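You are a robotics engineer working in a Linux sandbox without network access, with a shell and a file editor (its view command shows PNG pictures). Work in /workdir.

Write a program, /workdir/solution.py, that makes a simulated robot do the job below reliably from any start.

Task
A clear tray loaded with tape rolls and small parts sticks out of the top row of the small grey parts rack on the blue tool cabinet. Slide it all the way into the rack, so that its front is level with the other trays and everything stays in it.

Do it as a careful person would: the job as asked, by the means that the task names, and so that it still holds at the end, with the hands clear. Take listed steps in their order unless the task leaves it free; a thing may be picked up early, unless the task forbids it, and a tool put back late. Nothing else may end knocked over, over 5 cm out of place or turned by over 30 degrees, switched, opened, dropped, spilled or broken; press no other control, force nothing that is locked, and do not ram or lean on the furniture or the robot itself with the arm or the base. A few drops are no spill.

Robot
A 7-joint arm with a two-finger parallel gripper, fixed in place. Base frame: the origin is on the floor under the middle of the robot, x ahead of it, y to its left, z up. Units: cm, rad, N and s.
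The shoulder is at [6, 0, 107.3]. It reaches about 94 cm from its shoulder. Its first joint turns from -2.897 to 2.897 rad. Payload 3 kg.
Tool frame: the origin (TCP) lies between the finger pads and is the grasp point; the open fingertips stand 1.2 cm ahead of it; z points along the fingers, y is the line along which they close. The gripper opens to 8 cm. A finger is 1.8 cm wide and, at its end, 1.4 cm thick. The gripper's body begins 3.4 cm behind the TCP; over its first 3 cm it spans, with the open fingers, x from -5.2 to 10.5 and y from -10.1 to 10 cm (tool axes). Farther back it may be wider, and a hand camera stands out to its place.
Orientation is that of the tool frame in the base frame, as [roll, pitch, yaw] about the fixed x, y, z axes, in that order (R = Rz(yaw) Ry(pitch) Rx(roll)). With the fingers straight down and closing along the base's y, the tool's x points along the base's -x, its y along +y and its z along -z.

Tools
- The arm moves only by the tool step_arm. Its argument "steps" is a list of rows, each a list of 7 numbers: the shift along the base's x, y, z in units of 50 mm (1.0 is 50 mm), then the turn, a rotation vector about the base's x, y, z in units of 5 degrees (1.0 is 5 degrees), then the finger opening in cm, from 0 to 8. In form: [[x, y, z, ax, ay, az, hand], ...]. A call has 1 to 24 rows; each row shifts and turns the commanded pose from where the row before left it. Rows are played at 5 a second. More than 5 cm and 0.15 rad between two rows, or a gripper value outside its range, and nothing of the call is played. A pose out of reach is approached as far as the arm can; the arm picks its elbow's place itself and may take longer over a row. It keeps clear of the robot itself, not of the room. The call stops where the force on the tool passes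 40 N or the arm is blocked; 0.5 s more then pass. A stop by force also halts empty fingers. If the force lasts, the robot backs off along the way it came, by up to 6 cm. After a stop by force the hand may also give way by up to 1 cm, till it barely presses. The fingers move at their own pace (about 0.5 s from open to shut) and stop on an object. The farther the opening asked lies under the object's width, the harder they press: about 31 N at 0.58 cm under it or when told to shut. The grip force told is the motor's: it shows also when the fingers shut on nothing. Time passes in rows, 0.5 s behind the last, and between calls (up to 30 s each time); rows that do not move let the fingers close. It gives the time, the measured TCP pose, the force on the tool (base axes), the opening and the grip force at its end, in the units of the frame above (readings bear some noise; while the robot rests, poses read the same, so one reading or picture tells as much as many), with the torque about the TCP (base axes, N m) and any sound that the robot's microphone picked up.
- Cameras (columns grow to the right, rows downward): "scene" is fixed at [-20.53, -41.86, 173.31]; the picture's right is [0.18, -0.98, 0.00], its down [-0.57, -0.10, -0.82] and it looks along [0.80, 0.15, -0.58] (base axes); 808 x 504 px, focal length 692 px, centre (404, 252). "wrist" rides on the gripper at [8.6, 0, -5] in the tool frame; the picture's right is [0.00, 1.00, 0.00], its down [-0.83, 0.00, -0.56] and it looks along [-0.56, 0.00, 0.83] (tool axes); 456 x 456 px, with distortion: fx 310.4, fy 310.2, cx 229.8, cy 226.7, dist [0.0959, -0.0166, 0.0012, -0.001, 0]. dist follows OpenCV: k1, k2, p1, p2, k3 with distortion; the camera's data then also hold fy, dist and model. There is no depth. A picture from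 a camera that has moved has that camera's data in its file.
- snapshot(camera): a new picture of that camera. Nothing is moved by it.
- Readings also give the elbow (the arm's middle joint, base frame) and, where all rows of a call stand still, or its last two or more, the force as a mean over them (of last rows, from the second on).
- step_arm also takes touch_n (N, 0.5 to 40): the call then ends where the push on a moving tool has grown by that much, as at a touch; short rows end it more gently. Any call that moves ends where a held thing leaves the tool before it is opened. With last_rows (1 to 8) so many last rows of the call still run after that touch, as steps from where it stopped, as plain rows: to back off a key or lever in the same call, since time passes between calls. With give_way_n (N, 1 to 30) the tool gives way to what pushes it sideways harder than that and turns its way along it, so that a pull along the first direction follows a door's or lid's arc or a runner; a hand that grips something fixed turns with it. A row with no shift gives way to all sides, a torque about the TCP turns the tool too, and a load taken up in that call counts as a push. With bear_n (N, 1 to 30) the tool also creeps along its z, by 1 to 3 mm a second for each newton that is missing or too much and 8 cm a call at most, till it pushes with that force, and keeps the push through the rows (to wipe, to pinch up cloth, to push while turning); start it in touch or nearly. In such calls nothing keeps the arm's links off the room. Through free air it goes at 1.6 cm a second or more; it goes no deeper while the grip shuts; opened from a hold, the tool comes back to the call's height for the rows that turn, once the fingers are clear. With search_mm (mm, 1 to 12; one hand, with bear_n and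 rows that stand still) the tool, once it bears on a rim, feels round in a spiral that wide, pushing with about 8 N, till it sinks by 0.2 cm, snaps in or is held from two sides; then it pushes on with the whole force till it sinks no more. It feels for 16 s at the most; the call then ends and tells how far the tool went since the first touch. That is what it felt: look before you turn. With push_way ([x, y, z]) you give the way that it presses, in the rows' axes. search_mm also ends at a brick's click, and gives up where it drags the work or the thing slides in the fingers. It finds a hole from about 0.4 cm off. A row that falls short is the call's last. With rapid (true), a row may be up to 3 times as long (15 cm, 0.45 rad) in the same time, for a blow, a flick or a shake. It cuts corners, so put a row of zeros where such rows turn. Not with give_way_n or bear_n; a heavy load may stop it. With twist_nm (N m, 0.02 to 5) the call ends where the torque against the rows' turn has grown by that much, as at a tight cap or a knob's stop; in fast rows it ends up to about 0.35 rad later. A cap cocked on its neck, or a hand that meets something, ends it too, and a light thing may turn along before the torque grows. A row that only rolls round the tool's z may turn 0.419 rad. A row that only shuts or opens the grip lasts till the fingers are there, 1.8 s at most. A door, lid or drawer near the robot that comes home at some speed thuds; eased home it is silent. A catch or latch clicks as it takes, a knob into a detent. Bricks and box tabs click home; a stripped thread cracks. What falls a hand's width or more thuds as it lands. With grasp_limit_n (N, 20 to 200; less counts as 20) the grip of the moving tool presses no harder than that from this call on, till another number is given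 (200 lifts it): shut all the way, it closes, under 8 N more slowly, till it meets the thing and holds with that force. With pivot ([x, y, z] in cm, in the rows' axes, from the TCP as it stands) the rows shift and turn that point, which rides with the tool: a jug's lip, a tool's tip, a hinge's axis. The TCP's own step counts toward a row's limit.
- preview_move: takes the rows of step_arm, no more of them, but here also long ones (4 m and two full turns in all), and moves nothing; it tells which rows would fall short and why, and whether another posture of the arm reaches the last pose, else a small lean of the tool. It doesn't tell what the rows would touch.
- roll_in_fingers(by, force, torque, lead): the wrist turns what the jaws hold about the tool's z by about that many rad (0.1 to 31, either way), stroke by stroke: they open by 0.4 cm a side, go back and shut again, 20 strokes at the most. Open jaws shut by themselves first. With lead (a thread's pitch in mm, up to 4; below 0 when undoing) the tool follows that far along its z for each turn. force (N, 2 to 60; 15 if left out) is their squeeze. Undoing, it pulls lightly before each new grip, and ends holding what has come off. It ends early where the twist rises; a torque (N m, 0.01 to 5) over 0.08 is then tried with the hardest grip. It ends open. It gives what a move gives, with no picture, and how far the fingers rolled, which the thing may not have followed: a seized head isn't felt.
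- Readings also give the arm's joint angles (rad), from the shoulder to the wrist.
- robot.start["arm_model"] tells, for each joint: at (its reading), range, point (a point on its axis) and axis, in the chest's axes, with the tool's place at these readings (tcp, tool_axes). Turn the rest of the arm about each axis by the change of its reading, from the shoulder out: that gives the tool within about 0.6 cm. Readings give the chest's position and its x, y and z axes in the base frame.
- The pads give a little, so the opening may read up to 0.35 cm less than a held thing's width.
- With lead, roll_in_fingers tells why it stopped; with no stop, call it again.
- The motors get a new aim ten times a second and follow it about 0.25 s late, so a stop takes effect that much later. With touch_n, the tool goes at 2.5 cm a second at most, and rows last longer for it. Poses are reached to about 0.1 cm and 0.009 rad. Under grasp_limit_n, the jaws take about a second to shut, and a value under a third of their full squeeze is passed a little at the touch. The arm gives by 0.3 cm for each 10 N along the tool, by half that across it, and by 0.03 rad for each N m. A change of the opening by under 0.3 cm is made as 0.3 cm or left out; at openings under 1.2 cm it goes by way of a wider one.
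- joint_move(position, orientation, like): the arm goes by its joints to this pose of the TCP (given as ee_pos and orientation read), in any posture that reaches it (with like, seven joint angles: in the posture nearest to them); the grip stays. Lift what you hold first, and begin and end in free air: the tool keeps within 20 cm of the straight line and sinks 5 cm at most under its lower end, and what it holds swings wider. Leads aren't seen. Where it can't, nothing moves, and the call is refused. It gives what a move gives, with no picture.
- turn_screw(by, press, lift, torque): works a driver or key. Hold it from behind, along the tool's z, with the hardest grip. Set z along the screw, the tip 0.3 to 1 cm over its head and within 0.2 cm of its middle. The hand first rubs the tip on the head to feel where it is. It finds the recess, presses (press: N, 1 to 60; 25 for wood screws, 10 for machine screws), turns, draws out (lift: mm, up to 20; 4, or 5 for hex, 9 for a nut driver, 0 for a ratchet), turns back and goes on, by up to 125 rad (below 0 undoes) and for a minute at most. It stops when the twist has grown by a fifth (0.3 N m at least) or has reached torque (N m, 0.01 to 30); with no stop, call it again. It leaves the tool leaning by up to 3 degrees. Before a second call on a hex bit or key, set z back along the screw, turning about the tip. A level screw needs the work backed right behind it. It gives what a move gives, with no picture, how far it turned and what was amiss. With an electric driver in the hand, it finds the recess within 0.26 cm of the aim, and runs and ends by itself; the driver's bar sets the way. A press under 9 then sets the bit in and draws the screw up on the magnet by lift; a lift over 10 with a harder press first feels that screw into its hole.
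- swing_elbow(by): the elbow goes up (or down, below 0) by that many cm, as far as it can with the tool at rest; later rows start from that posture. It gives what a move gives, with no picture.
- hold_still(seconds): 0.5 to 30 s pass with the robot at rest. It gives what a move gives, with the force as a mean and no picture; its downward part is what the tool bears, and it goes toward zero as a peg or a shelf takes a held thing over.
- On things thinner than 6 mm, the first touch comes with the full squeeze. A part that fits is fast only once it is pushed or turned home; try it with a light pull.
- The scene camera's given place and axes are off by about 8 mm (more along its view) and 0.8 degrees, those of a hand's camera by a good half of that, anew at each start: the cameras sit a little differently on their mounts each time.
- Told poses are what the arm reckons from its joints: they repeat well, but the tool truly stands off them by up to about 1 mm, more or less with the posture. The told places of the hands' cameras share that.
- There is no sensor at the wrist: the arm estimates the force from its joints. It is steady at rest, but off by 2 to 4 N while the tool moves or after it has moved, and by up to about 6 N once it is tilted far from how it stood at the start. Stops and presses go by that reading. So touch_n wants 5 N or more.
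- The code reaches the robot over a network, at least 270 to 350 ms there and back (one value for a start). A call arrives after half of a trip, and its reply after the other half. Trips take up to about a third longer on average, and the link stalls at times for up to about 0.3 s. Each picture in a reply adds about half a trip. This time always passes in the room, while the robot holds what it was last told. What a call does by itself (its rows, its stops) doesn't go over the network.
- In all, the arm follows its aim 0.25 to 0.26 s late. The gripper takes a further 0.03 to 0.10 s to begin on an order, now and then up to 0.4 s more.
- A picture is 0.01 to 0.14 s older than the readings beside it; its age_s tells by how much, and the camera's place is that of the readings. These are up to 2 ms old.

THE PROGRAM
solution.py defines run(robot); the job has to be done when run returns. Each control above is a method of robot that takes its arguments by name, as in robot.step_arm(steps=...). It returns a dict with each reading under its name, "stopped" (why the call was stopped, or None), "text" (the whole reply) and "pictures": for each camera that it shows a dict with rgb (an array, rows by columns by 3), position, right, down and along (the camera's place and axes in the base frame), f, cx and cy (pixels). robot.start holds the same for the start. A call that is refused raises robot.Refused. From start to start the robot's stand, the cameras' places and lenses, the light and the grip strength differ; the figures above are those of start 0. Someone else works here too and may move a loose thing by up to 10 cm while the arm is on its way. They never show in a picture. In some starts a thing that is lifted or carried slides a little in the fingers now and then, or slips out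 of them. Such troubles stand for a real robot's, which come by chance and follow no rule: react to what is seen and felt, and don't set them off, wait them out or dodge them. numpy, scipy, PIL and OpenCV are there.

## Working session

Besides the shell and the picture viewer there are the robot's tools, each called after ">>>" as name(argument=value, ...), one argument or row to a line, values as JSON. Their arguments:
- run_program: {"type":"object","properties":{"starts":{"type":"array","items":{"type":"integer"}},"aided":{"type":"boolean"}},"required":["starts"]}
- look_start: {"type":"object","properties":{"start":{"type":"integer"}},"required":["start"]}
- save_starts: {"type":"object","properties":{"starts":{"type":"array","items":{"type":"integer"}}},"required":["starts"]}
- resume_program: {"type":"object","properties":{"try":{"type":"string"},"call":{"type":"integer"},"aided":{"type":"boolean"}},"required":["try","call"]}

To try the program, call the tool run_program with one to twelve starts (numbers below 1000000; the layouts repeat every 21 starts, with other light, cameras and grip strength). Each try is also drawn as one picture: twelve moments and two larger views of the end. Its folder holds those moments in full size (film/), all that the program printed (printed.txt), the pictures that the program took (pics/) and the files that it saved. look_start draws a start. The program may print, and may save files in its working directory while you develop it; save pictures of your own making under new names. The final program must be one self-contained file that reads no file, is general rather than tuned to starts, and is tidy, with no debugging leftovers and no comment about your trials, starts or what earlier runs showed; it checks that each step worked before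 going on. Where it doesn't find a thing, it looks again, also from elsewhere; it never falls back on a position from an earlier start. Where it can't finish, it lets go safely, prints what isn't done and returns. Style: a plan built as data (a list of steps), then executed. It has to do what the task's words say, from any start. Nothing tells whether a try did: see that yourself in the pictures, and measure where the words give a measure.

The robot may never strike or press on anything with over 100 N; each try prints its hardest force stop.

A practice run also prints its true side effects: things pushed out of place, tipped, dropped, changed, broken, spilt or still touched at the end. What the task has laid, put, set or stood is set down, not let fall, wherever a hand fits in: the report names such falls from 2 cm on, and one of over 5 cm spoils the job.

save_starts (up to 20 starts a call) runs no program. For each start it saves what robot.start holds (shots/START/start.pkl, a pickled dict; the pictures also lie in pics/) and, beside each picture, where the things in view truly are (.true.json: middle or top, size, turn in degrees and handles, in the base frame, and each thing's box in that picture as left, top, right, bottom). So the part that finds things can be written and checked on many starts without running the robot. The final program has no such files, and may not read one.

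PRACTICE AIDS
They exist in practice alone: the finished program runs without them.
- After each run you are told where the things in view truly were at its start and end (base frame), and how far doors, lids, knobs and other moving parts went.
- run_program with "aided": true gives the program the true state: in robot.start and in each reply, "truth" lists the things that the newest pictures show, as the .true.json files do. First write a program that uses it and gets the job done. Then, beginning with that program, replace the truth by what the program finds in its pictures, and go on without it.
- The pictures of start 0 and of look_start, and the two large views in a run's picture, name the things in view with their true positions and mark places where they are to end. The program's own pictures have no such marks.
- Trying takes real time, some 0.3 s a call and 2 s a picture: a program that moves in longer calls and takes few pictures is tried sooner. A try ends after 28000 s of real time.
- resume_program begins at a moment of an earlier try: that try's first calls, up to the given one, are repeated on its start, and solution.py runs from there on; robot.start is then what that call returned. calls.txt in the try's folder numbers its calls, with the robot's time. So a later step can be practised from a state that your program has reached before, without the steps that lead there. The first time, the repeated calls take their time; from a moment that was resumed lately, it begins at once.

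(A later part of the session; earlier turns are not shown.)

>>> run_program(
  starts=[653331,653332,653333,653334,653335,653336,653337,653338,653339,653340,653341,653342],
)

```text
start 653331: the program ran to its end; ended at 40 s after 18 calls; force stops 0; side effects: none; picture: runs/024_start653331/film.png
truly, at the start (base frame, cm): top right parts cabinet drawer middle [36.5, -46.3, 119.2], slid to 12.0 (shut 0.0, open 12.5); insulating tape middle [31.1, -45.4, 117.6], turned -135.0 degrees; insulating tape middle [35.1, -42.2, 117.5], turned -135.0 degrees; strap button middle [34.0, -48.6, 117.2], turned -134.0 degrees; strap button middle [36.3, -46.1, 117.2], turned -124.0 degrees; control knob middle [36.9, -51.7, 117.2], turned -135.0 degrees; strap button middle [39.5, -44.4, 117.2], turned -140.0 degrees; control knob middle [39.4, -49.2, 117.2], turned -135.0 degrees; control knob middle [41.9, -46.7, 117.2], turned -135.0 degrees
truly, at the end (base frame, cm): top right parts cabinet drawer middle [45.0, -54.7, 119.2], slid to -0.0 (shut 0.0, open 12.5); insulating tape middle [39.5, -53.8, 117.6], turned -135.0 degrees; insulating tape middle [43.5, -50.6, 117.5], turned -135.0 degrees; top middle parts cabinet drawer middle [54.1, -45.6, 119.2], slid to 0.0 (shut 0.0, open 12.5); control knob middle [47.8, -57.6, 117.2], turned -135.0 degrees; control knob middle [50.3, -55.1, 117.2], turned -135.0 degrees; control knob middle [45.3, -60.1, 117.2], turned -135.0 degrees; middle right parts cabinet drawer middle [45.0, -54.7, 109.5], slid to 0.0 (shut 0.0, open 12.5); bridge saddle middle [41.3, -55.9, 107.1], turned -135.0 degrees; bridge saddle middle [45.7, -55.5, 107.1], turned -146.0 degrees; middle middle parts cabinet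 drawer middle [54.1, -45.6, 109.5], slid to 0.0 (shut 0.0, open 12.5); polishing cloth middle [31.2, -37.1, 96.1], its own corners [[30.7, -22.7, 96.2], [17.1, -37.0, 96.1], [31.4, -50.8, 96.1], [45.0, -36.5, 96.2]], 100% lying open; top left parts cabinet drawer middle [63.3, -36.5, 119.2], slid to 0.0 (shut 0.0, open 12.5); bottom right parts cabinet drawer middle [45.0, -54.7, 99.8], slid to 0.0 (shut 0.0, open 12.5); fret wire middle [45.3, -50.3, 97.3], turned -122.0 degrees; fret wire middle [40.7, -55.2, 97.3], turned -143.0 degrees
truly, parts that move: top right parts cabinet drawer slides from 0 (shut) to 125 (open) mm: 120 at the start, -0 to 120 on the way, -0 at the end; top middle parts cabinet drawer slides from 0 (shut) to 125 (open) mm: 0 at the start, 0 to 0 on the way, 0 at the end; middle right parts cabinet drawer slides from 0 (shut) to 125 (open) mm: 0 at the start, 0 to 0 on the way, 0 at the end; middle middle parts cabinet drawer slides from 0 (shut) to 125 (open) mm: 0 at the start, 0 to 0 on the way, 0 at the end; top left parts cabinet drawer slides from 0 (shut) to 125 (open) mm: 0 at the start, 0 to 0 on the way, 0 at the end; bottom right parts cabinet drawer slides from 0 (shut) to 125 (open) mm: 0 at the start, 0 to 0 on the way, 0 at the end
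Done: find the tray.
Done: measure the tray.
Done: line up the fingertips.
Done: push the tray home.
Done: draw the hand back.
Done: check that the tray is level.
Done: check that it is still loaded.
The tray is in, 0.00 cm from the plane of the other fronts.

start 653332: the program ran to its end; ended at 45 s after 19 calls; force stops 0; side effects: none; picture: runs/024_start653332/film.png
truly, at the start (base frame, cm): top right parts cabinet drawer middle [11.9, 53.5, 119.2], slid to 12.0 (shut 0.0, open 12.5); string nut middle [-13.9, 63.2, 116.8], turned 10.0 degrees; top left parts cabinet drawer middle [-13.9, 65.5, 119.2], slid to 0.0 (shut 0.0, open 12.5); string nut middle [-10.5, 63.4, 116.8], turned -2.0 degrees; top middle parts cabinet drawer middle [-1.0, 65.5, 119.2], slid to 0.0 (shut 0.0, open 12.5); strap button middle [8.5, 54.3, 117.2], turned -5.0 degrees; insulating tape middle [10.1, 49.7, 117.5], turned 0.0 degrees; control knob middle [8.4, 57.7, 117.2], turned 0.0 degrees; middle left parts cabinet drawer middle [-13.9, 65.5, 109.5], slid to 0.0 (shut 0.0, open 12.5); strap button middle [11.9, 53.2, 117.2], turned 11.0 degrees; control knob middle [11.9, 57.7, 117.2], turned 0.0 degrees; insulating tape middle [15.1, 49.1, 117.6], turned 0.0 degrees; middle middle parts cabinet drawer middle [-1.0, 65.5, 109.5], slid to 0.0 (shut 0.0, open 12.5); strap button middle [15.3, 53.5, 117.2], turned 1.0 degrees; string pack middle [-12.2, 38.5, 98.0], turned 9.0 degrees; control knob middle [15.4, 57.7, 117.2], turned 0.0 degrees
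truly, at the end (base frame, cm): top right parts cabinet drawer middle [11.9, 65.5, 119.2], slid to -0.0 (shut 0.0, open 12.5); insulating tape middle [15.1, 60.9, 117.6], turned 0.0 degrees; insulating tape middle [10.1, 61.5, 117.5], turned 0.0 degrees; top middle parts cabinet drawer middle [-1.0, 65.5, 119.2], slid to 0.0 (shut 0.0, open 12.5); control knob middle [11.9, 69.5, 117.2], turned 0.0 degrees; control knob middle [8.4, 69.5, 117.2], turned 0.0 degrees; control knob middle [15.4, 69.5, 117.2], turned 0.0 degrees; middle right parts cabinet drawer middle [11.9, 65.5, 109.5], slid to 0.0 (shut 0.0, open 12.5); bridge saddle middle [15.3, 63.7, 107.1], turned 0.0 degrees; middle middle parts cabinet drawer middle [-1.0, 65.5, 109.5], slid to 0.0 (shut 0.0, open 12.5); bridge saddle middle [11.9, 66.6, 107.1], turned -11.0 degrees; polishing cloth middle [9.2, 43.3, 96.1], its own corners [[-0.6, 32.8, 96.2], [19.1, 33.2, 96.1], [18.7, 53.1, 96.1], [-1.0, 52.6, 96.2]], 100% lying open; top left parts cabinet drawer middle [-13.9, 65.5, 119.2], slid to 0.0 (shut 0.0, open 12.5); bottom right parts cabinet drawer middle [11.9, 65.5, 99.8], slid to 0.0 (shut 0.0, open 12.5); fret wire middle [8.5, 62.6, 97.3], turned 13.0 degrees; fret wire middle [15.3, 62.8, 97.3], turned -8.0 degrees
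truly, parts that move: top right parts cabinet drawer slides from 0 (shut) to 125 (open) mm: 120 at the start, -0 to 120 on the way, -0 at the end; top left parts cabinet drawer slides from 0 (shut) to 125 (open) mm: 0 at the start, 0 to 0 on the way, 0 at the end; top middle parts cabinet drawer slides from 0 (shut) to 125 (open) mm: 0 at the start, 0 to 0 on the way, 0 at the end; middle left parts cabinet drawer slides from 0 (shut) to 125 (open) mm: 0 at the start, 0 to 0 on the way, 0 at the end; middle middle parts cabinet drawer slides from 0 (shut) to 125 (open) mm: 0 at the start, 0 to 0 on the way, 0 at the end; middle right parts cabinet drawer slides from 0 (shut) to 125 (open) mm: 0 at the start, 0 to 0 on the way, 0 at the end; kitchen scale tare button slides from 0 (shut) to 2 (open) mm: -0 at the start, -0 to -0 on the way, -0 at the end; bottom right parts cabinet drawer slides from 0 (shut) to 125 (open) mm: 0 at the start, 0 to 0 on the way, 0 at the end
Done: find the tray.
Done: measure the tray.
Done: line up the fingertips.
Done: push the tray home.
Done: draw the hand back.
Done: check that the tray is level.
Done: check that it is still loaded.
The tray is in, 0.03 cm from the plane of the other fronts.

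start 653333: the program ran to its end; ended at 40 s after 18 calls; force stops 0; side effects: none; picture: runs/024_start653333/film.png
truly, at the start (base frame, cm): top right parts cabinet drawer middle [49.8, 47.1, 119.2], slid to 12.0 (shut 0.0, open 12.5)
truly, at the end (base frame, cm): top right parts cabinet drawer middle [58.3, 55.6, 119.2], slid to -0.0 (shut 0.0, open 12.5); insulating tape middle [57.3, 50.1, 117.6], turned -45.0 degrees; insulating tape middle [54.1, 54.1, 117.5], turned -45.0 degrees; top middle parts cabinet drawer middle [49.1, 64.7, 119.2], slid to 0.0 (shut 0.0, open 12.5); control knob middle [61.1, 58.4, 117.2], turned -45.0 degrees; control knob middle [58.6, 60.9, 117.2], turned -45.0 degrees; control knob middle [63.6, 56.0, 117.2], turned -45.0 degrees; middle right parts cabinet drawer middle [58.3, 55.6, 109.5], slid to 0.0 (shut 0.0, open 12.5); bridge saddle middle [59.4, 51.9, 107.1], turned -45.0 degrees; middle middle parts cabinet drawer middle [49.1, 64.7, 109.5], slid to 0.0 (shut 0.0, open 12.5); bridge saddle middle [59.0, 56.3, 107.1], turned -56.0 degrees; polishing cloth middle [40.6, 41.8, 96.1], its own corners [[26.3, 41.3, 96.2], [40.5, 27.7, 96.1], [54.3, 42.0, 96.1], [40.0, 55.6, 96.2]], 100% lying open; top left parts cabinet drawer middle [40.0, 73.9, 119.2], slid to 0.0 (shut 0.0, open 12.5); bottom right parts cabinet drawer middle [58.3, 55.6, 99.8], slid to 0.0 (shut 0.0, open 12.5); fret wire middle [53.8, 55.9, 97.3], turned -32.0 degrees; fret wire middle [58.8, 51.3, 97.3], turned -53.0 degrees
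truly, parts that move: top right parts cabinet drawer slides from 0 (shut) to 125 (open) mm: 120 at the start, -0 to 120 on the way, -0 at the end; top middle parts cabinet drawer slides from 0 (shut) to 125 (open) mm: 0 at the start, 0 to 0 on the way, 0 at the end; middle right parts cabinet drawer slides from 0 (shut) to 125 (open) mm: 0 at the start, 0 to 0 on the way, 0 at the end; middle middle parts cabinet drawer slides from 0 (shut) to 125 (open) mm: 0 at the start, 0 to 0 on the way, 0 at the end; top left parts cabinet drawer slides from 0 (shut) to 125 (open) mm: 0 at the start, 0 to 0 on the way, 0 at the end; bottom right parts cabinet drawer slides from 0 (shut) to 125 (open) mm: 0 at the start, 0 to 0 on the way, 0 at the end
Done: find the tray.
Done: measure the tray.
Done: line up the fingertips.
Done: push the tray home.
Done: draw the hand back.
Done: check that the tray is level.
Done: check that it is still loaded.
The tray is in, 0.00 cm from the plane of the other fronts.

start 653334: the program ran to its end; ended at 39 s after 19 calls; force stops 0; side effects: none; picture: runs/024_start653334/film.png
truly, at the start (base frame, cm): top right parts cabinet drawer middle [36.5, -46.3, 119.2], slid to 12.0 (shut 0.0, open 12.5); string nut middle [61.6, -34.8, 116.8], turned -125.0 degrees; string nut middle [59.4, -37.4, 116.8], turned -137.0 degrees; top left parts cabinet drawer middle [63.2, -36.5, 119.2], slid to 0.0 (shut 0.0, open 12.5); insulating tape middle [35.1, -42.2, 117.5], turned -135.0 degrees; strap button middle [39.4, -44.4, 117.2], turned -140.0 degrees; top middle parts cabinet drawer middle [54.1, -45.6, 119.2], slid to 0.0 (shut 0.0, open 12.5); string nut middle [67.0, -35.4, 116.8], turned -134.0 degrees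; control knob middle [41.9, -46.7, 117.2], turned -135.0 degrees; strap button middle [36.3, -46.1, 117.2], turned -124.0 degrees; insulating tape middle [31.1, -45.4, 117.6], turned -135.0 degrees; control knob middle [39.4, -49.2, 117.2], turned -135.0 degrees; middle left parts cabinet drawer middle [63.2, -36.5, 109.5], slid to 0.0 (shut 0.0, open 12.5); strap button middle [34.0, -48.6, 117.2], turned -134.0 degrees; middle middle parts cabinet drawer middle [54.1, -45.6, 109.5], slid to 0.0 (shut 0.0, open 12.5); control knob middle [36.9, -51.7, 117.2], turned -135.0 degrees
truly, at the end (base frame, cm): top right parts cabinet drawer middle [45.0, -54.8, 119.2], slid to -0.0 (shut 0.0, open 12.5); insulating tape middle [39.4, -53.8, 117.6], turned -135.0 degrees; insulating tape middle [43.4, -50.6, 117.5], turned -135.0 degrees; strap button middle [47.8, -52.8, 117.2], turned -140.0 degrees; top middle parts cabinet drawer middle [54.1, -45.6, 119.2], slid to 0.0 (shut 0.0, open 12.5); control knob middle [47.7, -57.5, 117.2], turned -135.0 degrees; control knob middle [50.2, -55.1, 117.2], turned -135.0 degrees; control knob middle [45.3, -60.0, 117.2], turned -135.0 degrees; middle right parts cabinet drawer middle [45.0, -54.8, 109.5], slid to 0.0 (shut 0.0, open 12.5); bridge saddle middle [41.3, -55.9, 107.1], turned -135.0 degrees; bridge saddle middle [45.7, -55.5, 107.1], turned -146.0 degrees; middle middle parts cabinet drawer middle [54.1, -45.6, 109.5], slid to 0.0 (shut 0.0, open 12.5); polishing cloth middle [31.2, -37.1, 96.1], its own corners [[30.7, -22.7, 96.2], [17.1, -37.0, 96.1], [31.4, -50.8, 96.1], [45.0, -36.5, 96.2]], 100% lying open; top left parts cabinet drawer middle [63.2, -36.5, 119.2], slid to 0.0 (shut 0.0, open 12.5); bottom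 right parts cabinet drawer middle [45.0, -54.8, 99.8], slid to 0.0 (shut 0.0, open 12.5); fret wire middle [45.3, -50.3, 97.3], turned -122.0 degrees
truly, parts that move: top right parts cabinet drawer slides from 0 (shut) to 125 (open) mm: 120 at the start, -0 to 120 on the way, -0 at the end; top left parts cabinet drawer slides from 0 (shut) to 125 (open) mm: 0 at the start, 0 to 0 on the way, 0 at the end; top middle parts cabinet drawer slides from 0 (shut) to 125 (open) mm: 0 at the start, 0 to 0 on the way, 0 at the end; middle left parts cabinet drawer slides from 0 (shut) to 125 (open) mm: 0 at the start, 0 to 0 on the way, 0 at the end; middle middle parts cabinet drawer slides from 0 (shut) to 125 (open) mm: 0 at the start, 0 to 0 on the way, 0 at the end; middle right parts cabinet drawer slides from 0 (shut) to 125 (open) mm: 0 at the start, 0 to 0 on the way, 0 at the end; bottom right parts cabinet drawer slides from 0 (shut) to 125 (open) mm: 0 at the start, 0 to 0 on the way, 0 at the end
Done: find the tray.
Done: measure the tray.
Done: line up the fingertips.
Done: push the tray home.
Done: draw the hand back.
Done: check that the tray is level.
Done: check that it is still loaded.
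The tray is in, 0.02 cm from the plane of the other fronts.

start 653335: the program ran to its end; ended at 45 s after 19 calls; force stops 0; side effects: none; picture: runs/024_start653335/film.png
truly, at the start (base frame, cm): top right parts cabinet drawer middle [11.9, 53.5, 119.2], slid to 12.0 (shut 0.0, open 12.5); insulating tape middle [10.1, 49.7, 117.5], turned 0.0 degrees; insulating tape middle [15.1, 49.1, 117.6], turned 0.0 degrees; strap button middle [11.9, 53.2, 117.2], turned 11.0 degrees; strap button middle [15.3, 53.5, 117.2], turned 1.0 degrees; strap button middle [8.5, 54.3, 117.2], turned -5.0 degrees; control knob middle [11.9, 57.7, 117.2], turned 0.0 degrees; control knob middle [8.4, 57.7, 117.2], turned 0.0 degrees; control knob middle [15.4, 57.7, 117.2], turned 0.0 degrees; top middle parts cabinet drawer middle [-1.0, 65.5, 119.2], slid to 0.0 (shut 0.0, open 12.5); middle right parts cabinet drawer middle [11.9, 65.5, 109.5], slid to 0.0 (shut 0.0, open 12.5); bridge saddle middle [15.3, 63.7, 107.1], turned 0.0 degrees; middle middle parts cabinet drawer middle [-1.0, 65.5, 109.5], slid to 0.0 (shut 0.0, open 12.5); polishing cloth middle [9.2, 43.3, 96.1], its own corners [[-0.6, 32.8, 96.2], [19.1, 33.2, 96.1], [18.7, 53.1, 96.1], [-1.0, 52.6, 96.2]], 100% lying open
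truly, at the end (base frame, cm): top right parts cabinet drawer middle [11.9, 65.5, 119.2], slid to -0.0 (shut 0.0, open 12.5); insulating tape middle [15.1, 61.0, 117.6], turned 0.0 degrees; insulating tape middle [10.1, 61.6, 117.5], turned 0.0 degrees; strap button middle [11.9, 65.2, 117.2], turned 11.0 degrees; strap button middle [8.5, 66.3, 117.2], turned -5.0 degrees; top middle parts cabinet drawer middle [-1.0, 65.5, 119.2], slid to 0.0 (shut 0.0, open 12.5); control knob middle [11.9, 69.6, 117.2], turned 0.0 degrees; control knob middle [8.4, 69.6, 117.2], turned 0.0 degrees; control knob middle [15.4, 69.6, 117.2], turned 0.0 degrees; middle right parts cabinet drawer middle [11.9, 65.5, 109.5], slid to 0.0 (shut 0.0, open 12.5); bridge saddle middle [15.3, 63.7, 107.1], turned 0.0 degrees; middle middle parts cabinet drawer middle [-1.0, 65.5, 109.5], slid to 0.0 (shut 0.0, open 12.5); bridge saddle middle [11.9, 66.6, 107.1], turned -11.0 degrees; polishing cloth middle [9.2, 43.3, 96.1], its own corners [[-0.6, 32.8, 96.2], [19.1, 33.2, 96.1], [18.7, 53.1, 96.1], [-1.0, 52.6, 96.2]], 100% lying open; string nut middle [-13.9, 63.2, 116.8], turned 10.0 degrees; top left parts cabinet drawer middle [-13.9, 65.5, 119.2], slid to 0.0 (shut 0.0, open 12.5)
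truly, parts that move: top right parts cabinet drawer slides from 0 (shut) to 125 (open) mm: 120 at the start, -0 to 120 on the way, -0 at the end; top middle parts cabinet drawer slides from 0 (shut) to 125 (open) mm: 0 at the start, 0 to 0 on the way, 0 at the end; middle right parts cabinet drawer slides from 0 (shut) to 125 (open) mm: 0 at the start, 0 to 0 on the way, 0 at the end; middle middle parts cabinet drawer slides from 0 (shut) to 125 (open) mm: 0 at the start, 0 to 0 on the way, 0 at the end; kitchen scale tare button slides from 0 (shut) to 2 (open) mm: -0 at the start, -0 to -0 on the way, -0 at the end; top left parts cabinet drawer slides from 0 (shut) to 125 (open) mm: 0 at the start, 0 to 0 on the way, 0 at the end; bottom right parts cabinet drawer slides from 0 (shut) to 125 (open) mm: 0 at the start, 0 to 0 on the way, 0 at the end
Done: find the tray.
Done: measure the tray.
Done: line up the fingertips.
Done: push the tray home.
Done: draw the hand back.
Done: check that the tray is level.
Done: check that it is still loaded.
The tray is in, 0.01 cm from the plane of the other fronts.

start 653336: the program ran to its end; ended at 40 s after 18 calls; force stops 0; side effects: none; picture: runs/024_start653336/film.png
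truly, at the start (base frame, cm): top right parts cabinet drawer middle [32.9, -49.8, 119.2], slid to 12.0 (shut 0.0, open 12.5); string nut middle [58.1, -38.4, 116.8], turned -125.0 degrees; top left parts cabinet drawer middle [59.7, -40.0, 119.2], slid to 0.0 (shut 0.0, open 12.5); insulating tape middle [31.5, -45.8, 117.5], turned -135.0 degrees
truly, at the end (base frame, cm): top right parts cabinet drawer middle [41.4, -58.3, 119.2], slid to -0.0 (shut 0.0, open 12.5); insulating tape middle [36.0, -57.4, 117.6], turned -135.0 degrees; insulating tape middle [39.9, -54.2, 117.5], turned -135.0 degrees; top middle parts cabinet drawer middle [50.6, -49.1, 119.2], slid to 0.0 (shut 0.0, open 12.5); control knob middle [44.3, -61.1, 117.2], turned -135.0 degrees; control knob middle [46.7, -58.7, 117.2], turned -135.0 degrees; control knob middle [41.8, -63.6, 117.2], turned -135.0 degrees; middle right parts cabinet drawer middle [41.4, -58.3, 109.5], slid to 0.0 (shut 0.0, open 12.5); bridge saddle middle [37.7, -59.4, 107.1], turned -135.0 degrees; middle middle parts cabinet drawer middle [50.6, -49.1, 109.5], slid to 0.0 (shut 0.0, open 12.5); bridge saddle middle [42.2, -59.1, 107.1], turned -146.0 degrees; polishing cloth middle [27.6, -40.6, 96.1], its own corners [[27.2, -26.3, 96.2], [13.6, -40.5, 96.1], [27.9, -54.3, 96.1], [41.5, -40.0, 96.2]], 100% lying open; top left parts cabinet drawer middle [59.7, -40.0, 119.2], slid to 0.0 (shut 0.0, open 12.5); bottom right parts cabinet drawer middle [41.4, -58.3, 99.8], slid to 0.0 (shut 0.0, open 12.5); fret wire middle [41.7, -53.8, 97.3], turned -122.0 degrees; fret wire middle [37.1, -58.8, 97.3], turned -143.0 degrees
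truly, parts that move: top right parts cabinet drawer slides from 0 (shut) to 125 (open) mm: 120 at the start, -0 to 120 on the way, -0 at the end; top left parts cabinet drawer slides from 0 (shut) to 125 (open) mm: 0 at the start, 0 to 0 on the way, 0 at the end; top middle parts cabinet drawer slides from 0 (shut) to 125 (open) mm: 0 at the start, 0 to 0 on the way, 0 at the end; middle right parts cabinet drawer slides from 0 (shut) to 125 (open) mm: 0 at the start, 0 to 0 on the way, 0 at the end; middle middle parts cabinet drawer slides from 0 (shut) to 125 (open) mm: 0 at the start, 0 to 0 on the way, 0 at the end; bottom right parts cabinet drawer slides from 0 (shut) to 125 (open) mm: 0 at the start, 0 to 0 on the way, 0 at the end
Done: find the tray.
Done: measure the tray.
Done: line up the fingertips.
Done: push the tray home.
Done: draw the hand back.
Done: check that the tray is level.
Done: check that it is still loaded.
The tray is in, 0.03 cm from the plane of the other fronts.

start 653337: the program ran to its end; ended at 39 s after 18 calls; force stops 0; side effects: none; picture: runs/024_start653337/film.png
truly, at the start (base frame, cm): top right parts cabinet drawer middle [36.5, -46.3, 119.2], slid to 12.0 (shut 0.0, open 12.5); insulating tape middle [35.1, -42.2, 117.5], turned -135.0 degrees; insulating tape middle [31.1, -45.4, 117.6], turned -135.0 degrees; strap button middle [39.4, -44.4, 117.2], turned -140.0 degrees; strap button middle [36.3, -46.1, 117.2], turned -124.0 degrees; strap button middle [34.0, -48.6, 117.2], turned -134.0 degrees; control knob middle [41.9, -46.7, 117.2], turned -135.0 degrees; control knob middle [39.4, -49.2, 117.2], turned -135.0 degrees; control knob middle [36.9, -51.7, 117.2], turned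 -135.0 degrees; top middle parts cabinet drawer middle [54.1, -45.6, 119.2], slid to 0.0 (shut 0.0, open 12.5); string nut middle [59.4, -37.4, 116.8], turned -137.0 degrees; string nut middle [61.6, -34.8, 116.8], turned -125.0 degrees; top left parts cabinet drawer middle [63.2, -36.5, 119.2], slid to 0.0 (shut 0.0, open 12.5); middle middle parts cabinet drawer middle [54.1, -45.6, 109.5], slid to 0.0 (shut 0.0, open 12.5); string nut middle [67.0, -35.4, 116.8], turned -134.0 degrees
truly, at the end (base frame, cm): top right parts cabinet drawer middle [45.0, -54.8, 119.2], slid to -0.0 (shut 0.0, open 12.5); insulating tape middle [39.5, -53.8, 117.6], turned -135.0 degrees; insulating tape middle [43.5, -50.7, 117.5], turned -135.0 degrees; top middle parts cabinet drawer middle [54.1, -45.6, 119.2], slid to 0.0 (shut 0.0, open 12.5); control knob middle [47.8, -57.6, 117.2], turned -135.0 degrees; control knob middle [50.3, -55.2, 117.2], turned -135.0 degrees; control knob middle [45.4, -60.1, 117.2], turned -135.0 degrees; middle right parts cabinet drawer middle [45.0, -54.8, 109.5], slid to 0.0 (shut 0.0, open 12.5); bridge saddle middle [41.3, -55.9, 107.1], turned -135.0 degrees; middle middle parts cabinet drawer middle [54.1, -45.6, 109.5], slid to 0.0 (shut 0.0, open 12.5); bridge saddle middle [45.7, -55.5, 107.1], turned -146.0 degrees; polishing cloth middle [31.2, -37.1, 96.1], its own corners [[30.7, -22.7, 96.2], [17.1, -37.0, 96.1], [31.4, -50.8, 96.1], [45.0, -36.5, 96.2]], 100% lying open; top left parts cabinet drawer middle [63.2, -36.5, 119.2], slid to 0.0 (shut 0.0, open 12.5); bottom right parts cabinet drawer middle [45.0, -54.8, 99.8], slid to 0.0 (shut 0.0, open 12.5); fret wire middle [45.3, -50.3, 97.3], turned -122.0 degrees; fret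 wire middle [40.6, -55.3, 97.3], turned -143.0 degrees
truly, parts that move: top right parts cabinet drawer slides from 0 (shut) to 125 (open) mm: 120 at the start, -0 to 120 on the way, -0 at the end; top middle parts cabinet drawer slides from 0 (shut) to 125 (open) mm: 0 at the start, 0 to 0 on the way, 0 at the end; top left parts cabinet drawer slides from 0 (shut) to 125 (open) mm: 0 at the start, 0 to 0 on the way, 0 at the end; middle middle parts cabinet drawer slides from 0 (shut) to 125 (open) mm: 0 at the start, 0 to 0 on the way, 0 at the end; middle right parts cabinet drawer slides from 0 (shut) to 125 (open) mm: 0 at the start, 0 to 0 on the way, 0 at the end; bottom right parts cabinet drawer slides from 0 (shut) to 125 (open) mm: 0 at the start, 0 to 0 on the way, 0 at the end
Done: find the tray.
Done: measure the tray.
Done: line up the fingertips.
Done: push the tray home.
Done: draw the hand back.
Done: check that the tray is level.
Done: check that it is still loaded.
The tray is in, 0.00 cm from the plane of the other fronts.

start 653338: the program ran to its end; ended at 41 s after 18 calls; force stops 0; side effects: none; picture: runs/024_start653338/film.png
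truly, at the start (base frame, cm): top right parts cabinet drawer middle [11.9, 53.5, 119.2], slid to 12.0 (shut 0.0, open 12.5); insulating tape middle [15.1, 49.1, 117.6], turned 0.0 degrees; insulating tape middle [10.1, 49.7, 117.5], turned 0.0 degrees; strap button middle [15.3, 53.5, 117.2], turned 1.0 degrees; strap button middle [11.9, 53.2, 117.2], turned 11.0 degrees; strap button middle [8.5, 54.3, 117.2], turned -5.0 degrees; control knob middle [15.4, 57.7, 117.2], turned 0.0 degrees; control knob middle [11.9, 57.7, 117.2], turned 0.0 degrees; control knob middle [8.4, 57.7, 117.2], turned 0.0 degrees; top middle parts cabinet drawer middle [-1.0, 65.5, 119.2], slid to 0.0 (shut 0.0, open 12.5); middle right parts cabinet drawer middle [11.9, 65.5, 109.5], slid to 0.0 (shut 0.0, open 12.5)
truly, at the end (base frame, cm): top right parts cabinet drawer middle [11.9, 65.5, 119.2], slid to -0.0 (shut 0.0, open 12.5); insulating tape middle [15.1, 61.1, 117.6], turned 0.0 degrees; insulating tape middle [10.1, 61.7, 117.5], turned 0.0 degrees; top middle parts cabinet drawer middle [-1.0, 65.5, 119.2], slid to 0.0 (shut 0.0, open 12.5); control knob middle [11.9, 69.7, 117.2], turned 0.0 degrees; control knob middle [8.4, 69.7, 117.2], turned 0.0 degrees; control knob middle [15.4, 69.7, 117.2], turned 0.0 degrees; middle right parts cabinet drawer middle [11.9, 65.5, 109.5], slid to 0.0 (shut 0.0, open 12.5); bridge saddle middle [15.3, 63.7, 107.1], turned 0.0 degrees; bridge saddle middle [11.9, 66.6, 107.1], turned -11.0 degrees; middle middle parts cabinet drawer middle [-1.0, 65.5, 109.5], slid to 0.0 (shut 0.0, open 12.5); string nut middle [-10.5, 63.4, 116.8], turned -2.0 degrees; polishing cloth middle [9.2, 43.3, 96.1], its own corners [[-0.6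, 32.8, 96.2], [19.1, 33.2, 96.1], [18.7, 53.1, 96.1], [-1.0, 52.6, 96.2]], 100% lying open; string nut middle [-13.9, 63.2, 116.8], turned 10.0 degrees; top left parts cabinet drawer middle [-13.9, 65.5, 119.2], slid to 0.0 (shut 0.0, open 12.5); bottom right parts cabinet drawer middle [11.9, 65.5, 99.8], slid to 0.0 (shut 0.0, open 12.5)
truly, parts that move: top right parts cabinet drawer slides from 0 (shut) to 125 (open) mm: 120 at the start, -0 to 120 on the way, -0 at the end; top middle parts cabinet drawer slides from 0 (shut) to 125 (open) mm: 0 at the start, 0 to 0 on the way, 0 at the end; middle right parts cabinet drawer slides from 0 (shut) to 125 (open) mm: 0 at the start, 0 to 0 on the way, 0 at the end; top left parts cabinet drawer slides from 0 (shut) to 125 (open) mm: 0 at the start, 0 to 0 on the way, 0 at the end; middle middle parts cabinet drawer slides from 0 (shut) to 125 (open) mm: 0 at the start, 0 to 0 on the way, 0 at the end; bottom right parts cabinet drawer slides from 0 (shut) to 125 (open) mm: 0 at the start, 0 to 0 on the way, 0 at the end
Done: find the tray.
Done: measure the tray.
Done: line up the fingertips.
Done: push the tray home.
Done: draw the hand back.
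Done: check that the tray is level.
Done: check that it is still loaded.
The tray is in, 0.00 cm from the plane of the other fronts.

start 653339: the program ran to its end; ended at 40 s after 18 calls; force stops 0; side effects: none; picture: runs/024_start653339/film.png
truly, at the start (base frame, cm): top right parts cabinet drawer middle [32.9, -49.8, 119.2], slid to 12.0 (shut 0.0, open 12.5); insulating tape middle [31.5, -45.8, 117.5], turned -135.0 degrees; insulating tape middle [27.6, -49.0, 117.6], turned -135.0 degrees; strap button middle [35.9, -48.0, 117.2], turned -140.0 degrees; strap button middle [32.7, -49.6, 117.2], turned -124.0 degrees; strap button middle [30.5, -52.2, 117.2], turned -134.0 degrees; control knob middle [38.3, -50.3, 117.2], turned -135.0 degrees; control knob middle [35.9, -52.7, 117.2], turned -135.0 degrees; control knob middle [33.4, -55.2, 117.2], turned -135.0 degrees; top middle parts cabinet drawer middle [50.6, -49.1, 119.2], slid to 0.0 (shut 0.0, open 12.5); string nut middle [55.8, -40.9, 116.8], turned -137.0 degrees; string nut middle [58.1, -38.4, 116.8], turned -125.0 degrees; top left parts cabinet drawer middle [59.7, -40.0, 119.2], slid to 0.0 (shut 0.0, open 12.5)
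truly, at the end (base frame, cm): top right parts cabinet drawer middle [41.4, -58.3, 119.2], slid to -0.0 (shut 0.0, open 12.5); insulating tape middle [36.0, -57.3, 117.6], turned -135.0 degrees; insulating tape middle [39.9, -54.1, 117.5], turned -135.0 degrees; top middle parts cabinet drawer middle [50.6, -49.1, 119.2], slid to 0.0 (shut 0.0, open 12.5); control knob middle [44.3, -61.1, 117.2], turned -135.0 degrees; control knob middle [46.7, -58.6, 117.2], turned -135.0 degrees; control knob middle [41.8, -63.6, 117.2], turned -135.0 degrees; middle right parts cabinet drawer middle [41.4, -58.3, 109.5], slid to 0.0 (shut 0.0, open 12.5); bridge saddle middle [37.8, -59.4, 107.1], turned -135.0 degrees; bridge saddle middle [42.2, -59.0, 107.1], turned -146.0 degrees; middle middle parts cabinet drawer middle [50.6, -49.1, 109.5], slid to 0.0 (shut 0.0, open 12.5); polishing cloth middle [27.6, -40.6, 96.1], its own corners [[27.2, -26.3, 96.2], [13.6, -40.5, 96.1], [27.9, -54.3, 96.1], [41.5, -40.0, 96.2]], 100% lying open; bottom right parts cabinet drawer middle [41.4, -58.3, 99.8], slid to 0.0 (shut 0.0, open 12.5); fret wire middle [41.7, -53.8, 97.3], turned -122.0 degrees; fret wire middle [37.1, -58.8, 97.3], turned -143.0 degrees; kitchen scale middle [13.4, -58.7, 96.9], turned -135.0 degrees
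truly, parts that move: top right parts cabinet drawer slides from 0 (shut) to 125 (open) mm: 120 at the start, -0 to 120 on the way, -0 at the end; top middle parts cabinet drawer slides from 0 (shut) to 125 (open) mm: 0 at the start, 0 to 0 on the way, 0 at the end; top left parts cabinet drawer slides from 0 (shut) to 125 (open) mm: 0 at the start, 0 to 0 on the way, 0 at the end; middle right parts cabinet drawer slides from 0 (shut) to 125 (open) mm: 0 at the start, 0 to 0 on the way, 0 at the end; middle middle parts cabinet drawer slides from 0 (shut) to 125 (open) mm: 0 at the start, 0 to 0 on the way, 0 at the end; middle left parts cabinet drawer slides from 0 (shut) to 125 (open) mm: 0 at the start, 0 to 0 on the way, 0 at the end; bottom right parts cabinet drawer slides from 0 (shut) to 125 (open) mm: 0 at the start, 0 to 0 on the way, 0 at the end
Done: find the tray.
Done: measure the tray.
Done: line up the fingertips.
Done: push the tray home.
Done: draw the hand back.
Done: check that the tray is level.
Done: check that it is still loaded.
The tray is in, 0.01 cm from the plane of the other fronts.

start 653340: the program ran to its end; ended at 43 s after 19 calls; force stops 0; side effects: none; picture: runs/024_start653340/film.png
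truly, at the start (base frame, cm): top right parts cabinet drawer middle [36.5, -46.3, 119.2], slid to 12.0 (shut 0.0, open 12.5); insulating tape middle [31.1, -45.4, 117.6], turned -135.0 degrees; strap button middle [34.0, -48.6, 117.2], turned -134.0 degrees; insulating tape middle [35.1, -42.2, 117.5], turned -135.0 degrees; strap button middle [36.3, -46.1, 117.2], turned -124.0 degrees; control knob middle [36.9, -51.7, 117.2], turned -135.0 degrees; kitchen scale tare button middle [7.0, -53.0, 97.9], slid to -0.0 (shut 0.0, open 0.2); strap button middle [39.5, -44.4, 117.2], turned -140.0 degrees; control knob middle [39.4, -49.2, 117.2], turned -135.0 degrees; kitchen scale middle [17.0, -55.2, 96.9], turned -135.0 degrees; control knob middle [41.9, -46.7, 117.2], turned -135.0 degrees
truly, at the end (base frame, cm): top right parts cabinet drawer middle [45.0, -54.7, 119.2], slid to -0.0 (shut 0.0, open 12.5); insulating tape middle [39.5, -53.9, 117.6], turned -135.0 degrees; insulating tape middle [43.5, -50.7, 117.5], turned -135.0 degrees; top middle parts cabinet drawer middle [54.1, -45.6, 119.2], slid to 0.0 (shut 0.0, open 12.5); control knob middle [47.8, -57.6, 117.2], turned -135.0 degrees; control knob middle [50.3, -55.2, 117.2], turned -135.0 degrees; control knob middle [45.4, -60.1, 117.2], turned -135.0 degrees; middle right parts cabinet drawer middle [45.0, -54.7, 109.5], slid to 0.0 (shut 0.0, open 12.5); bridge saddle middle [41.3, -55.9, 107.1], turned -135.0 degrees; middle middle parts cabinet drawer middle [54.1, -45.6, 109.5], slid to 0.0 (shut 0.0, open 12.5); bridge saddle middle [45.7, -55.5, 107.1], turned -146.0 degrees; polishing cloth middle [31.2, -37.1, 96.1], its own corners [[30.7, -22.7, 96.2], [17.1, -37.0, 96.1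], [31.4, -50.8, 96.1], [45.0, -36.5, 96.2]], 100% lying open; top left parts cabinet drawer middle [63.3, -36.5, 119.2], slid to 0.0 (shut 0.0, open 12.5); bottom right parts cabinet drawer middle [45.0, -54.7, 99.8], slid to 0.0 (shut 0.0, open 12.5); fret wire middle [45.3, -50.3, 97.3], turned -122.0 degrees; fret wire middle [40.7, -55.2, 97.3], turned -143.0 degrees
truly, parts that move: top right parts cabinet drawer slides from 0 (shut) to 125 (open) mm: 120 at the start, -0 to 120 on the way, -0 at the end; kitchen scale tare button slides from 0 (shut) to 2 (open) mm: -0 at the start, -0 to -0 on the way, -0 at the end; top middle parts cabinet drawer slides from 0 (shut) to 125 (open) mm: 0 at the start, 0 to 0 on the way, 0 at the end; top left parts cabinet drawer slides from 0 (shut) to 125 (open) mm: 0 at the start, 0 to 0 on the way, 0 at the end; middle right parts cabinet drawer slides from 0 (shut) to 125 (open) mm: 0 at the start, 0 to 0 on the way, 0 at the end; middle middle parts cabinet drawer slides from 0 (shut) to 125 (open) mm: 0 at the start, 0 to 0 on the way, 0 at the end; bottom right parts cabinet drawer slides from 0 (shut) to 125 (open) mm: 0 at the start, 0 to 0 on the way, 0 at the end
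Done: find the tray.
Done: measure the tray.
Done: line up the fingertips.
Done: push the tray home.
Done: draw the hand back.
Done: check that the tray is level.
Done: check that it is still loaded.
The tray is in, 0.01 cm from the plane of the other fronts.

start 653341: the program ran to its end; ended at 46 s after 19 calls; force stops 0; side effects: none; picture: runs/024_start653341/film.png
truly, at the start (base frame, cm): top right parts cabinet drawer middle [11.9, 53.5, 119.2], slid to 12.0 (shut 0.0, open 12.5); insulating tape middle [15.1, 49.1, 117.6], turned 0.0 degrees; kitchen scale tare button middle [37.5, 37.4, 97.9], slid to -0.0 (shut 0.0, open 0.2); strap button middle [15.3, 53.5, 117.2], turned 1.0 degrees; insulating tape middle [10.1, 49.7, 117.5], turned 0.0 degrees; strap button middle [11.9, 53.2, 117.2], turned 11.0 degrees; kitchen scale middle [32.0, 46.0, 96.9], turned 0.0 degrees; control knob middle [15.4, 57.7, 117.2], turned 0.0 degrees
truly, at the end (base frame, cm): top right parts cabinet drawer middle [11.9, 65.5, 119.2], slid to -0.0 (shut 0.0, open 12.5); insulating tape middle [15.1, 60.9, 117.6], turned 0.0 degrees; insulating tape middle [10.1, 61.5, 117.5], turned 0.0 degrees; strap button middle [8.5, 66.2, 117.2], turned -5.0 degrees; top middle parts cabinet drawer middle [-1.0, 65.5, 119.2], slid to 0.0 (shut 0.0, open 12.5); control knob middle [11.9, 69.5, 117.2], turned 0.0 degrees; control knob middle [8.4, 69.5, 117.2], turned 0.0 degrees; control knob middle [15.4, 69.5, 117.2], turned 0.0 degrees; middle right parts cabinet drawer middle [11.9, 65.5, 109.5], slid to 0.0 (shut 0.0, open 12.5); bridge saddle middle [15.3, 63.7, 107.1], turned 0.0 degrees; middle middle parts cabinet drawer middle [-1.0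, 65.5, 109.5], slid to 0.0 (shut 0.0, open 12.5); bridge saddle middle [11.9, 66.6, 107.1], turned -11.0 degrees; polishing cloth middle [9.2, 43.3, 96.1], its own corners [[-0.6, 32.8, 96.2], [19.1, 33.2, 96.1], [18.7, 53.1, 96.1], [-1.0, 52.6, 96.2]], 100% lying open; top left parts cabinet drawer middle [-13.9, 65.5, 119.2], slid to 0.0 (shut 0.0, open 12.5); bottom right parts cabinet drawer middle [11.9, 65.5, 99.8], slid to 0.0 (shut 0.0, open 12.5); fret wire middle [8.5, 62.6, 97.3], turned 13.0 degrees
truly, parts that move: top right parts cabinet drawer slides from 0 (shut) to 125 (open) mm: 120 at the start, -0 to 120 on the way, -0 at the end; kitchen scale tare button slides from 0 (shut) to 2 (open) mm: -0 at the start, -0 to -0 on the way, -0 at the end; top middle parts cabinet drawer slides from 0 (shut) to 125 (open) mm: 0 at the start, 0 to 0 on the way, 0 at the end; middle right parts cabinet drawer slides from 0 (shut) to 125 (open) mm: 0 at the start, 0 to 0 on the way, 0 at the end; middle middle parts cabinet drawer slides from 0 (shut) to 125 (open) mm: 0 at the start, 0 to 0 on the way, 0 at the end; top left parts cabinet drawer slides from 0 (shut) to 125 (open) mm: 0 at the start, 0 to 0 on the way, 0 at the end; bottom right parts cabinet drawer slides from 0 (shut) to 125 (open) mm: 0 at the start, 0 to 0 on the way, 0 at the end
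Done: find the tray.
Done: measure the tray.
Done: line up the fingertips.
Done: push the tray home.
Done: draw the hand back.
Done: check that the tray is level.
Done: check that it is still loaded.
The tray is in, 0.03 cm from the plane of the other fronts.

start 653342: the program ran to its end; ended at 41 s after 19 calls; force stops 0; side effects: none; picture: runs/024_start653342/film.png
truly, at the start (base frame, cm): top right parts cabinet drawer middle [32.9, -49.8, 119.2], slid to 12.0 (shut 0.0, open 12.5); insulating tape middle [31.5, -45.8, 117.5], turned -135.0 degrees; insulating tape middle [27.6, -49.0, 117.6], turned -135.0 degrees; strap button middle [32.7, -49.6, 117.2], turned -124.0 degrees; strap button middle [35.9, -48.0, 117.2], turned -140.0 degrees; strap button middle [30.5, -52.2, 117.2], turned -134.0 degrees; control knob middle [38.3, -50.3, 117.2], turned -135.0 degrees; control knob middle [35.9, -52.7, 117.2], turned -135.0 degrees; control knob middle [33.4, -55.2, 117.2], turned -135.0 degrees; top middle parts cabinet drawer middle [50.6, -49.1, 119.2], slid to 0.0 (shut 0.0, open 12.5); middle right parts cabinet drawer middle [41.4, -58.3, 109.5], slid to 0.0 (shut 0.0, open 12.5); string nut middle [58.1, -38.4, 116.8], turned -125.0 degrees; top left parts cabinet drawer middle [59.7, -40.0, 119.2], slid to 0.0 (shut 0.0, open 12.5); middle middle parts cabinet drawer middle [50.6, -49.1, 109.5], slid to 0.0 (shut 0.0, open 12.5); bridge saddle middle [37.7, -59.4, 107.1], turned -135.0 degrees; polishing cloth middle [27.6, -40.6, 96.1], its own corners [[27.2, -26.3, 96.2], [13.6, -40.5, 96.1], [27.9, -54.3, 96.1], [41.5, -40.0, 96.2]], 100% lying open
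truly, at the end (base frame, cm): top right parts cabinet drawer middle [41.4, -58.3, 119.2], slid to -0.0 (shut 0.0, open 12.5); insulating tape middle [35.9, -57.3, 117.6], turned -135.0 degrees; insulating tape middle [39.9, -54.1, 117.5], turned -135.0 degrees; top middle parts cabinet drawer middle [50.6, -49.1, 119.2], slid to 0.0 (shut 0.0, open 12.5); control knob middle [44.2, -61.1, 117.2], turned -135.0 degrees; control knob middle [46.7, -58.6, 117.2], turned -135.0 degrees; control knob middle [41.8, -63.6, 117.2], turned -135.0 degrees; middle right parts cabinet drawer middle [41.4, -58.3, 109.5], slid to 0.0 (shut 0.0, open 12.5); bridge saddle middle [37.7, -59.4, 107.1], turned -135.0 degrees; middle middle parts cabinet drawer middle [50.6, -49.1, 109.5], slid to 0.0 (shut 0.0, open 12.5); bridge saddle middle [42.2, -59.1, 107.1], turned -146.0 degrees; polishing cloth middle [27.6, -40.6, 96.1], its own corners [[27.2, -26.3, 96.2], [13.6, -40.5, 96.1], [27.9, -54.3, 96.1], [41.5, -40.0, 96.2]], 100% lying open; top left parts cabinet drawer middle [59.7, -40.0, 119.2], slid to 0.0 (shut 0.0, open 12.5); bottom right parts cabinet drawer middle [41.4, -58.3, 99.8], slid to 0.0 (shut 0.0, open 12.5); fret wire middle [41.7, -53.8, 97.3], turned -122.0 degrees; fret wire middle [37.1, -58.8, 97.3], turned -143.0 degrees
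truly, parts that move: top right parts cabinet drawer slides from 0 (shut) to 125 (open) mm: 120 at the start, -0 to 120 on the way, -0 at the end; top middle parts cabinet drawer slides from 0 (shut) to 125 (open) mm: 0 at the start, 0 to 0 on the way, 0 at the end; middle right parts cabinet drawer slides from 0 (shut) to 125 (open) mm: 0 at the start, 0 to 0 on the way, 0 at the end; top left parts cabinet drawer slides from 0 (shut) to 125 (open) mm: 0 at the start, 0 to 0 on the way, 0 at the end; middle middle parts cabinet drawer slides from 0 (shut) to 125 (open) mm: 0 at the start, 0 to 0 on the way, 0 at the end; bottom right parts cabinet drawer slides from 0 (shut) to 125 (open) mm: 0 at the start, 0 to 0 on the way, 0 at the end
Done: find the tray.
Done: measure the tray.
Done: line up the fingertips.
Done: push the tray home.
Done: draw the hand back.
Done: check that the tray is level.
Done: check that it is still loaded.
The tray is in, 0.02 cm from the plane of the other fronts.
```

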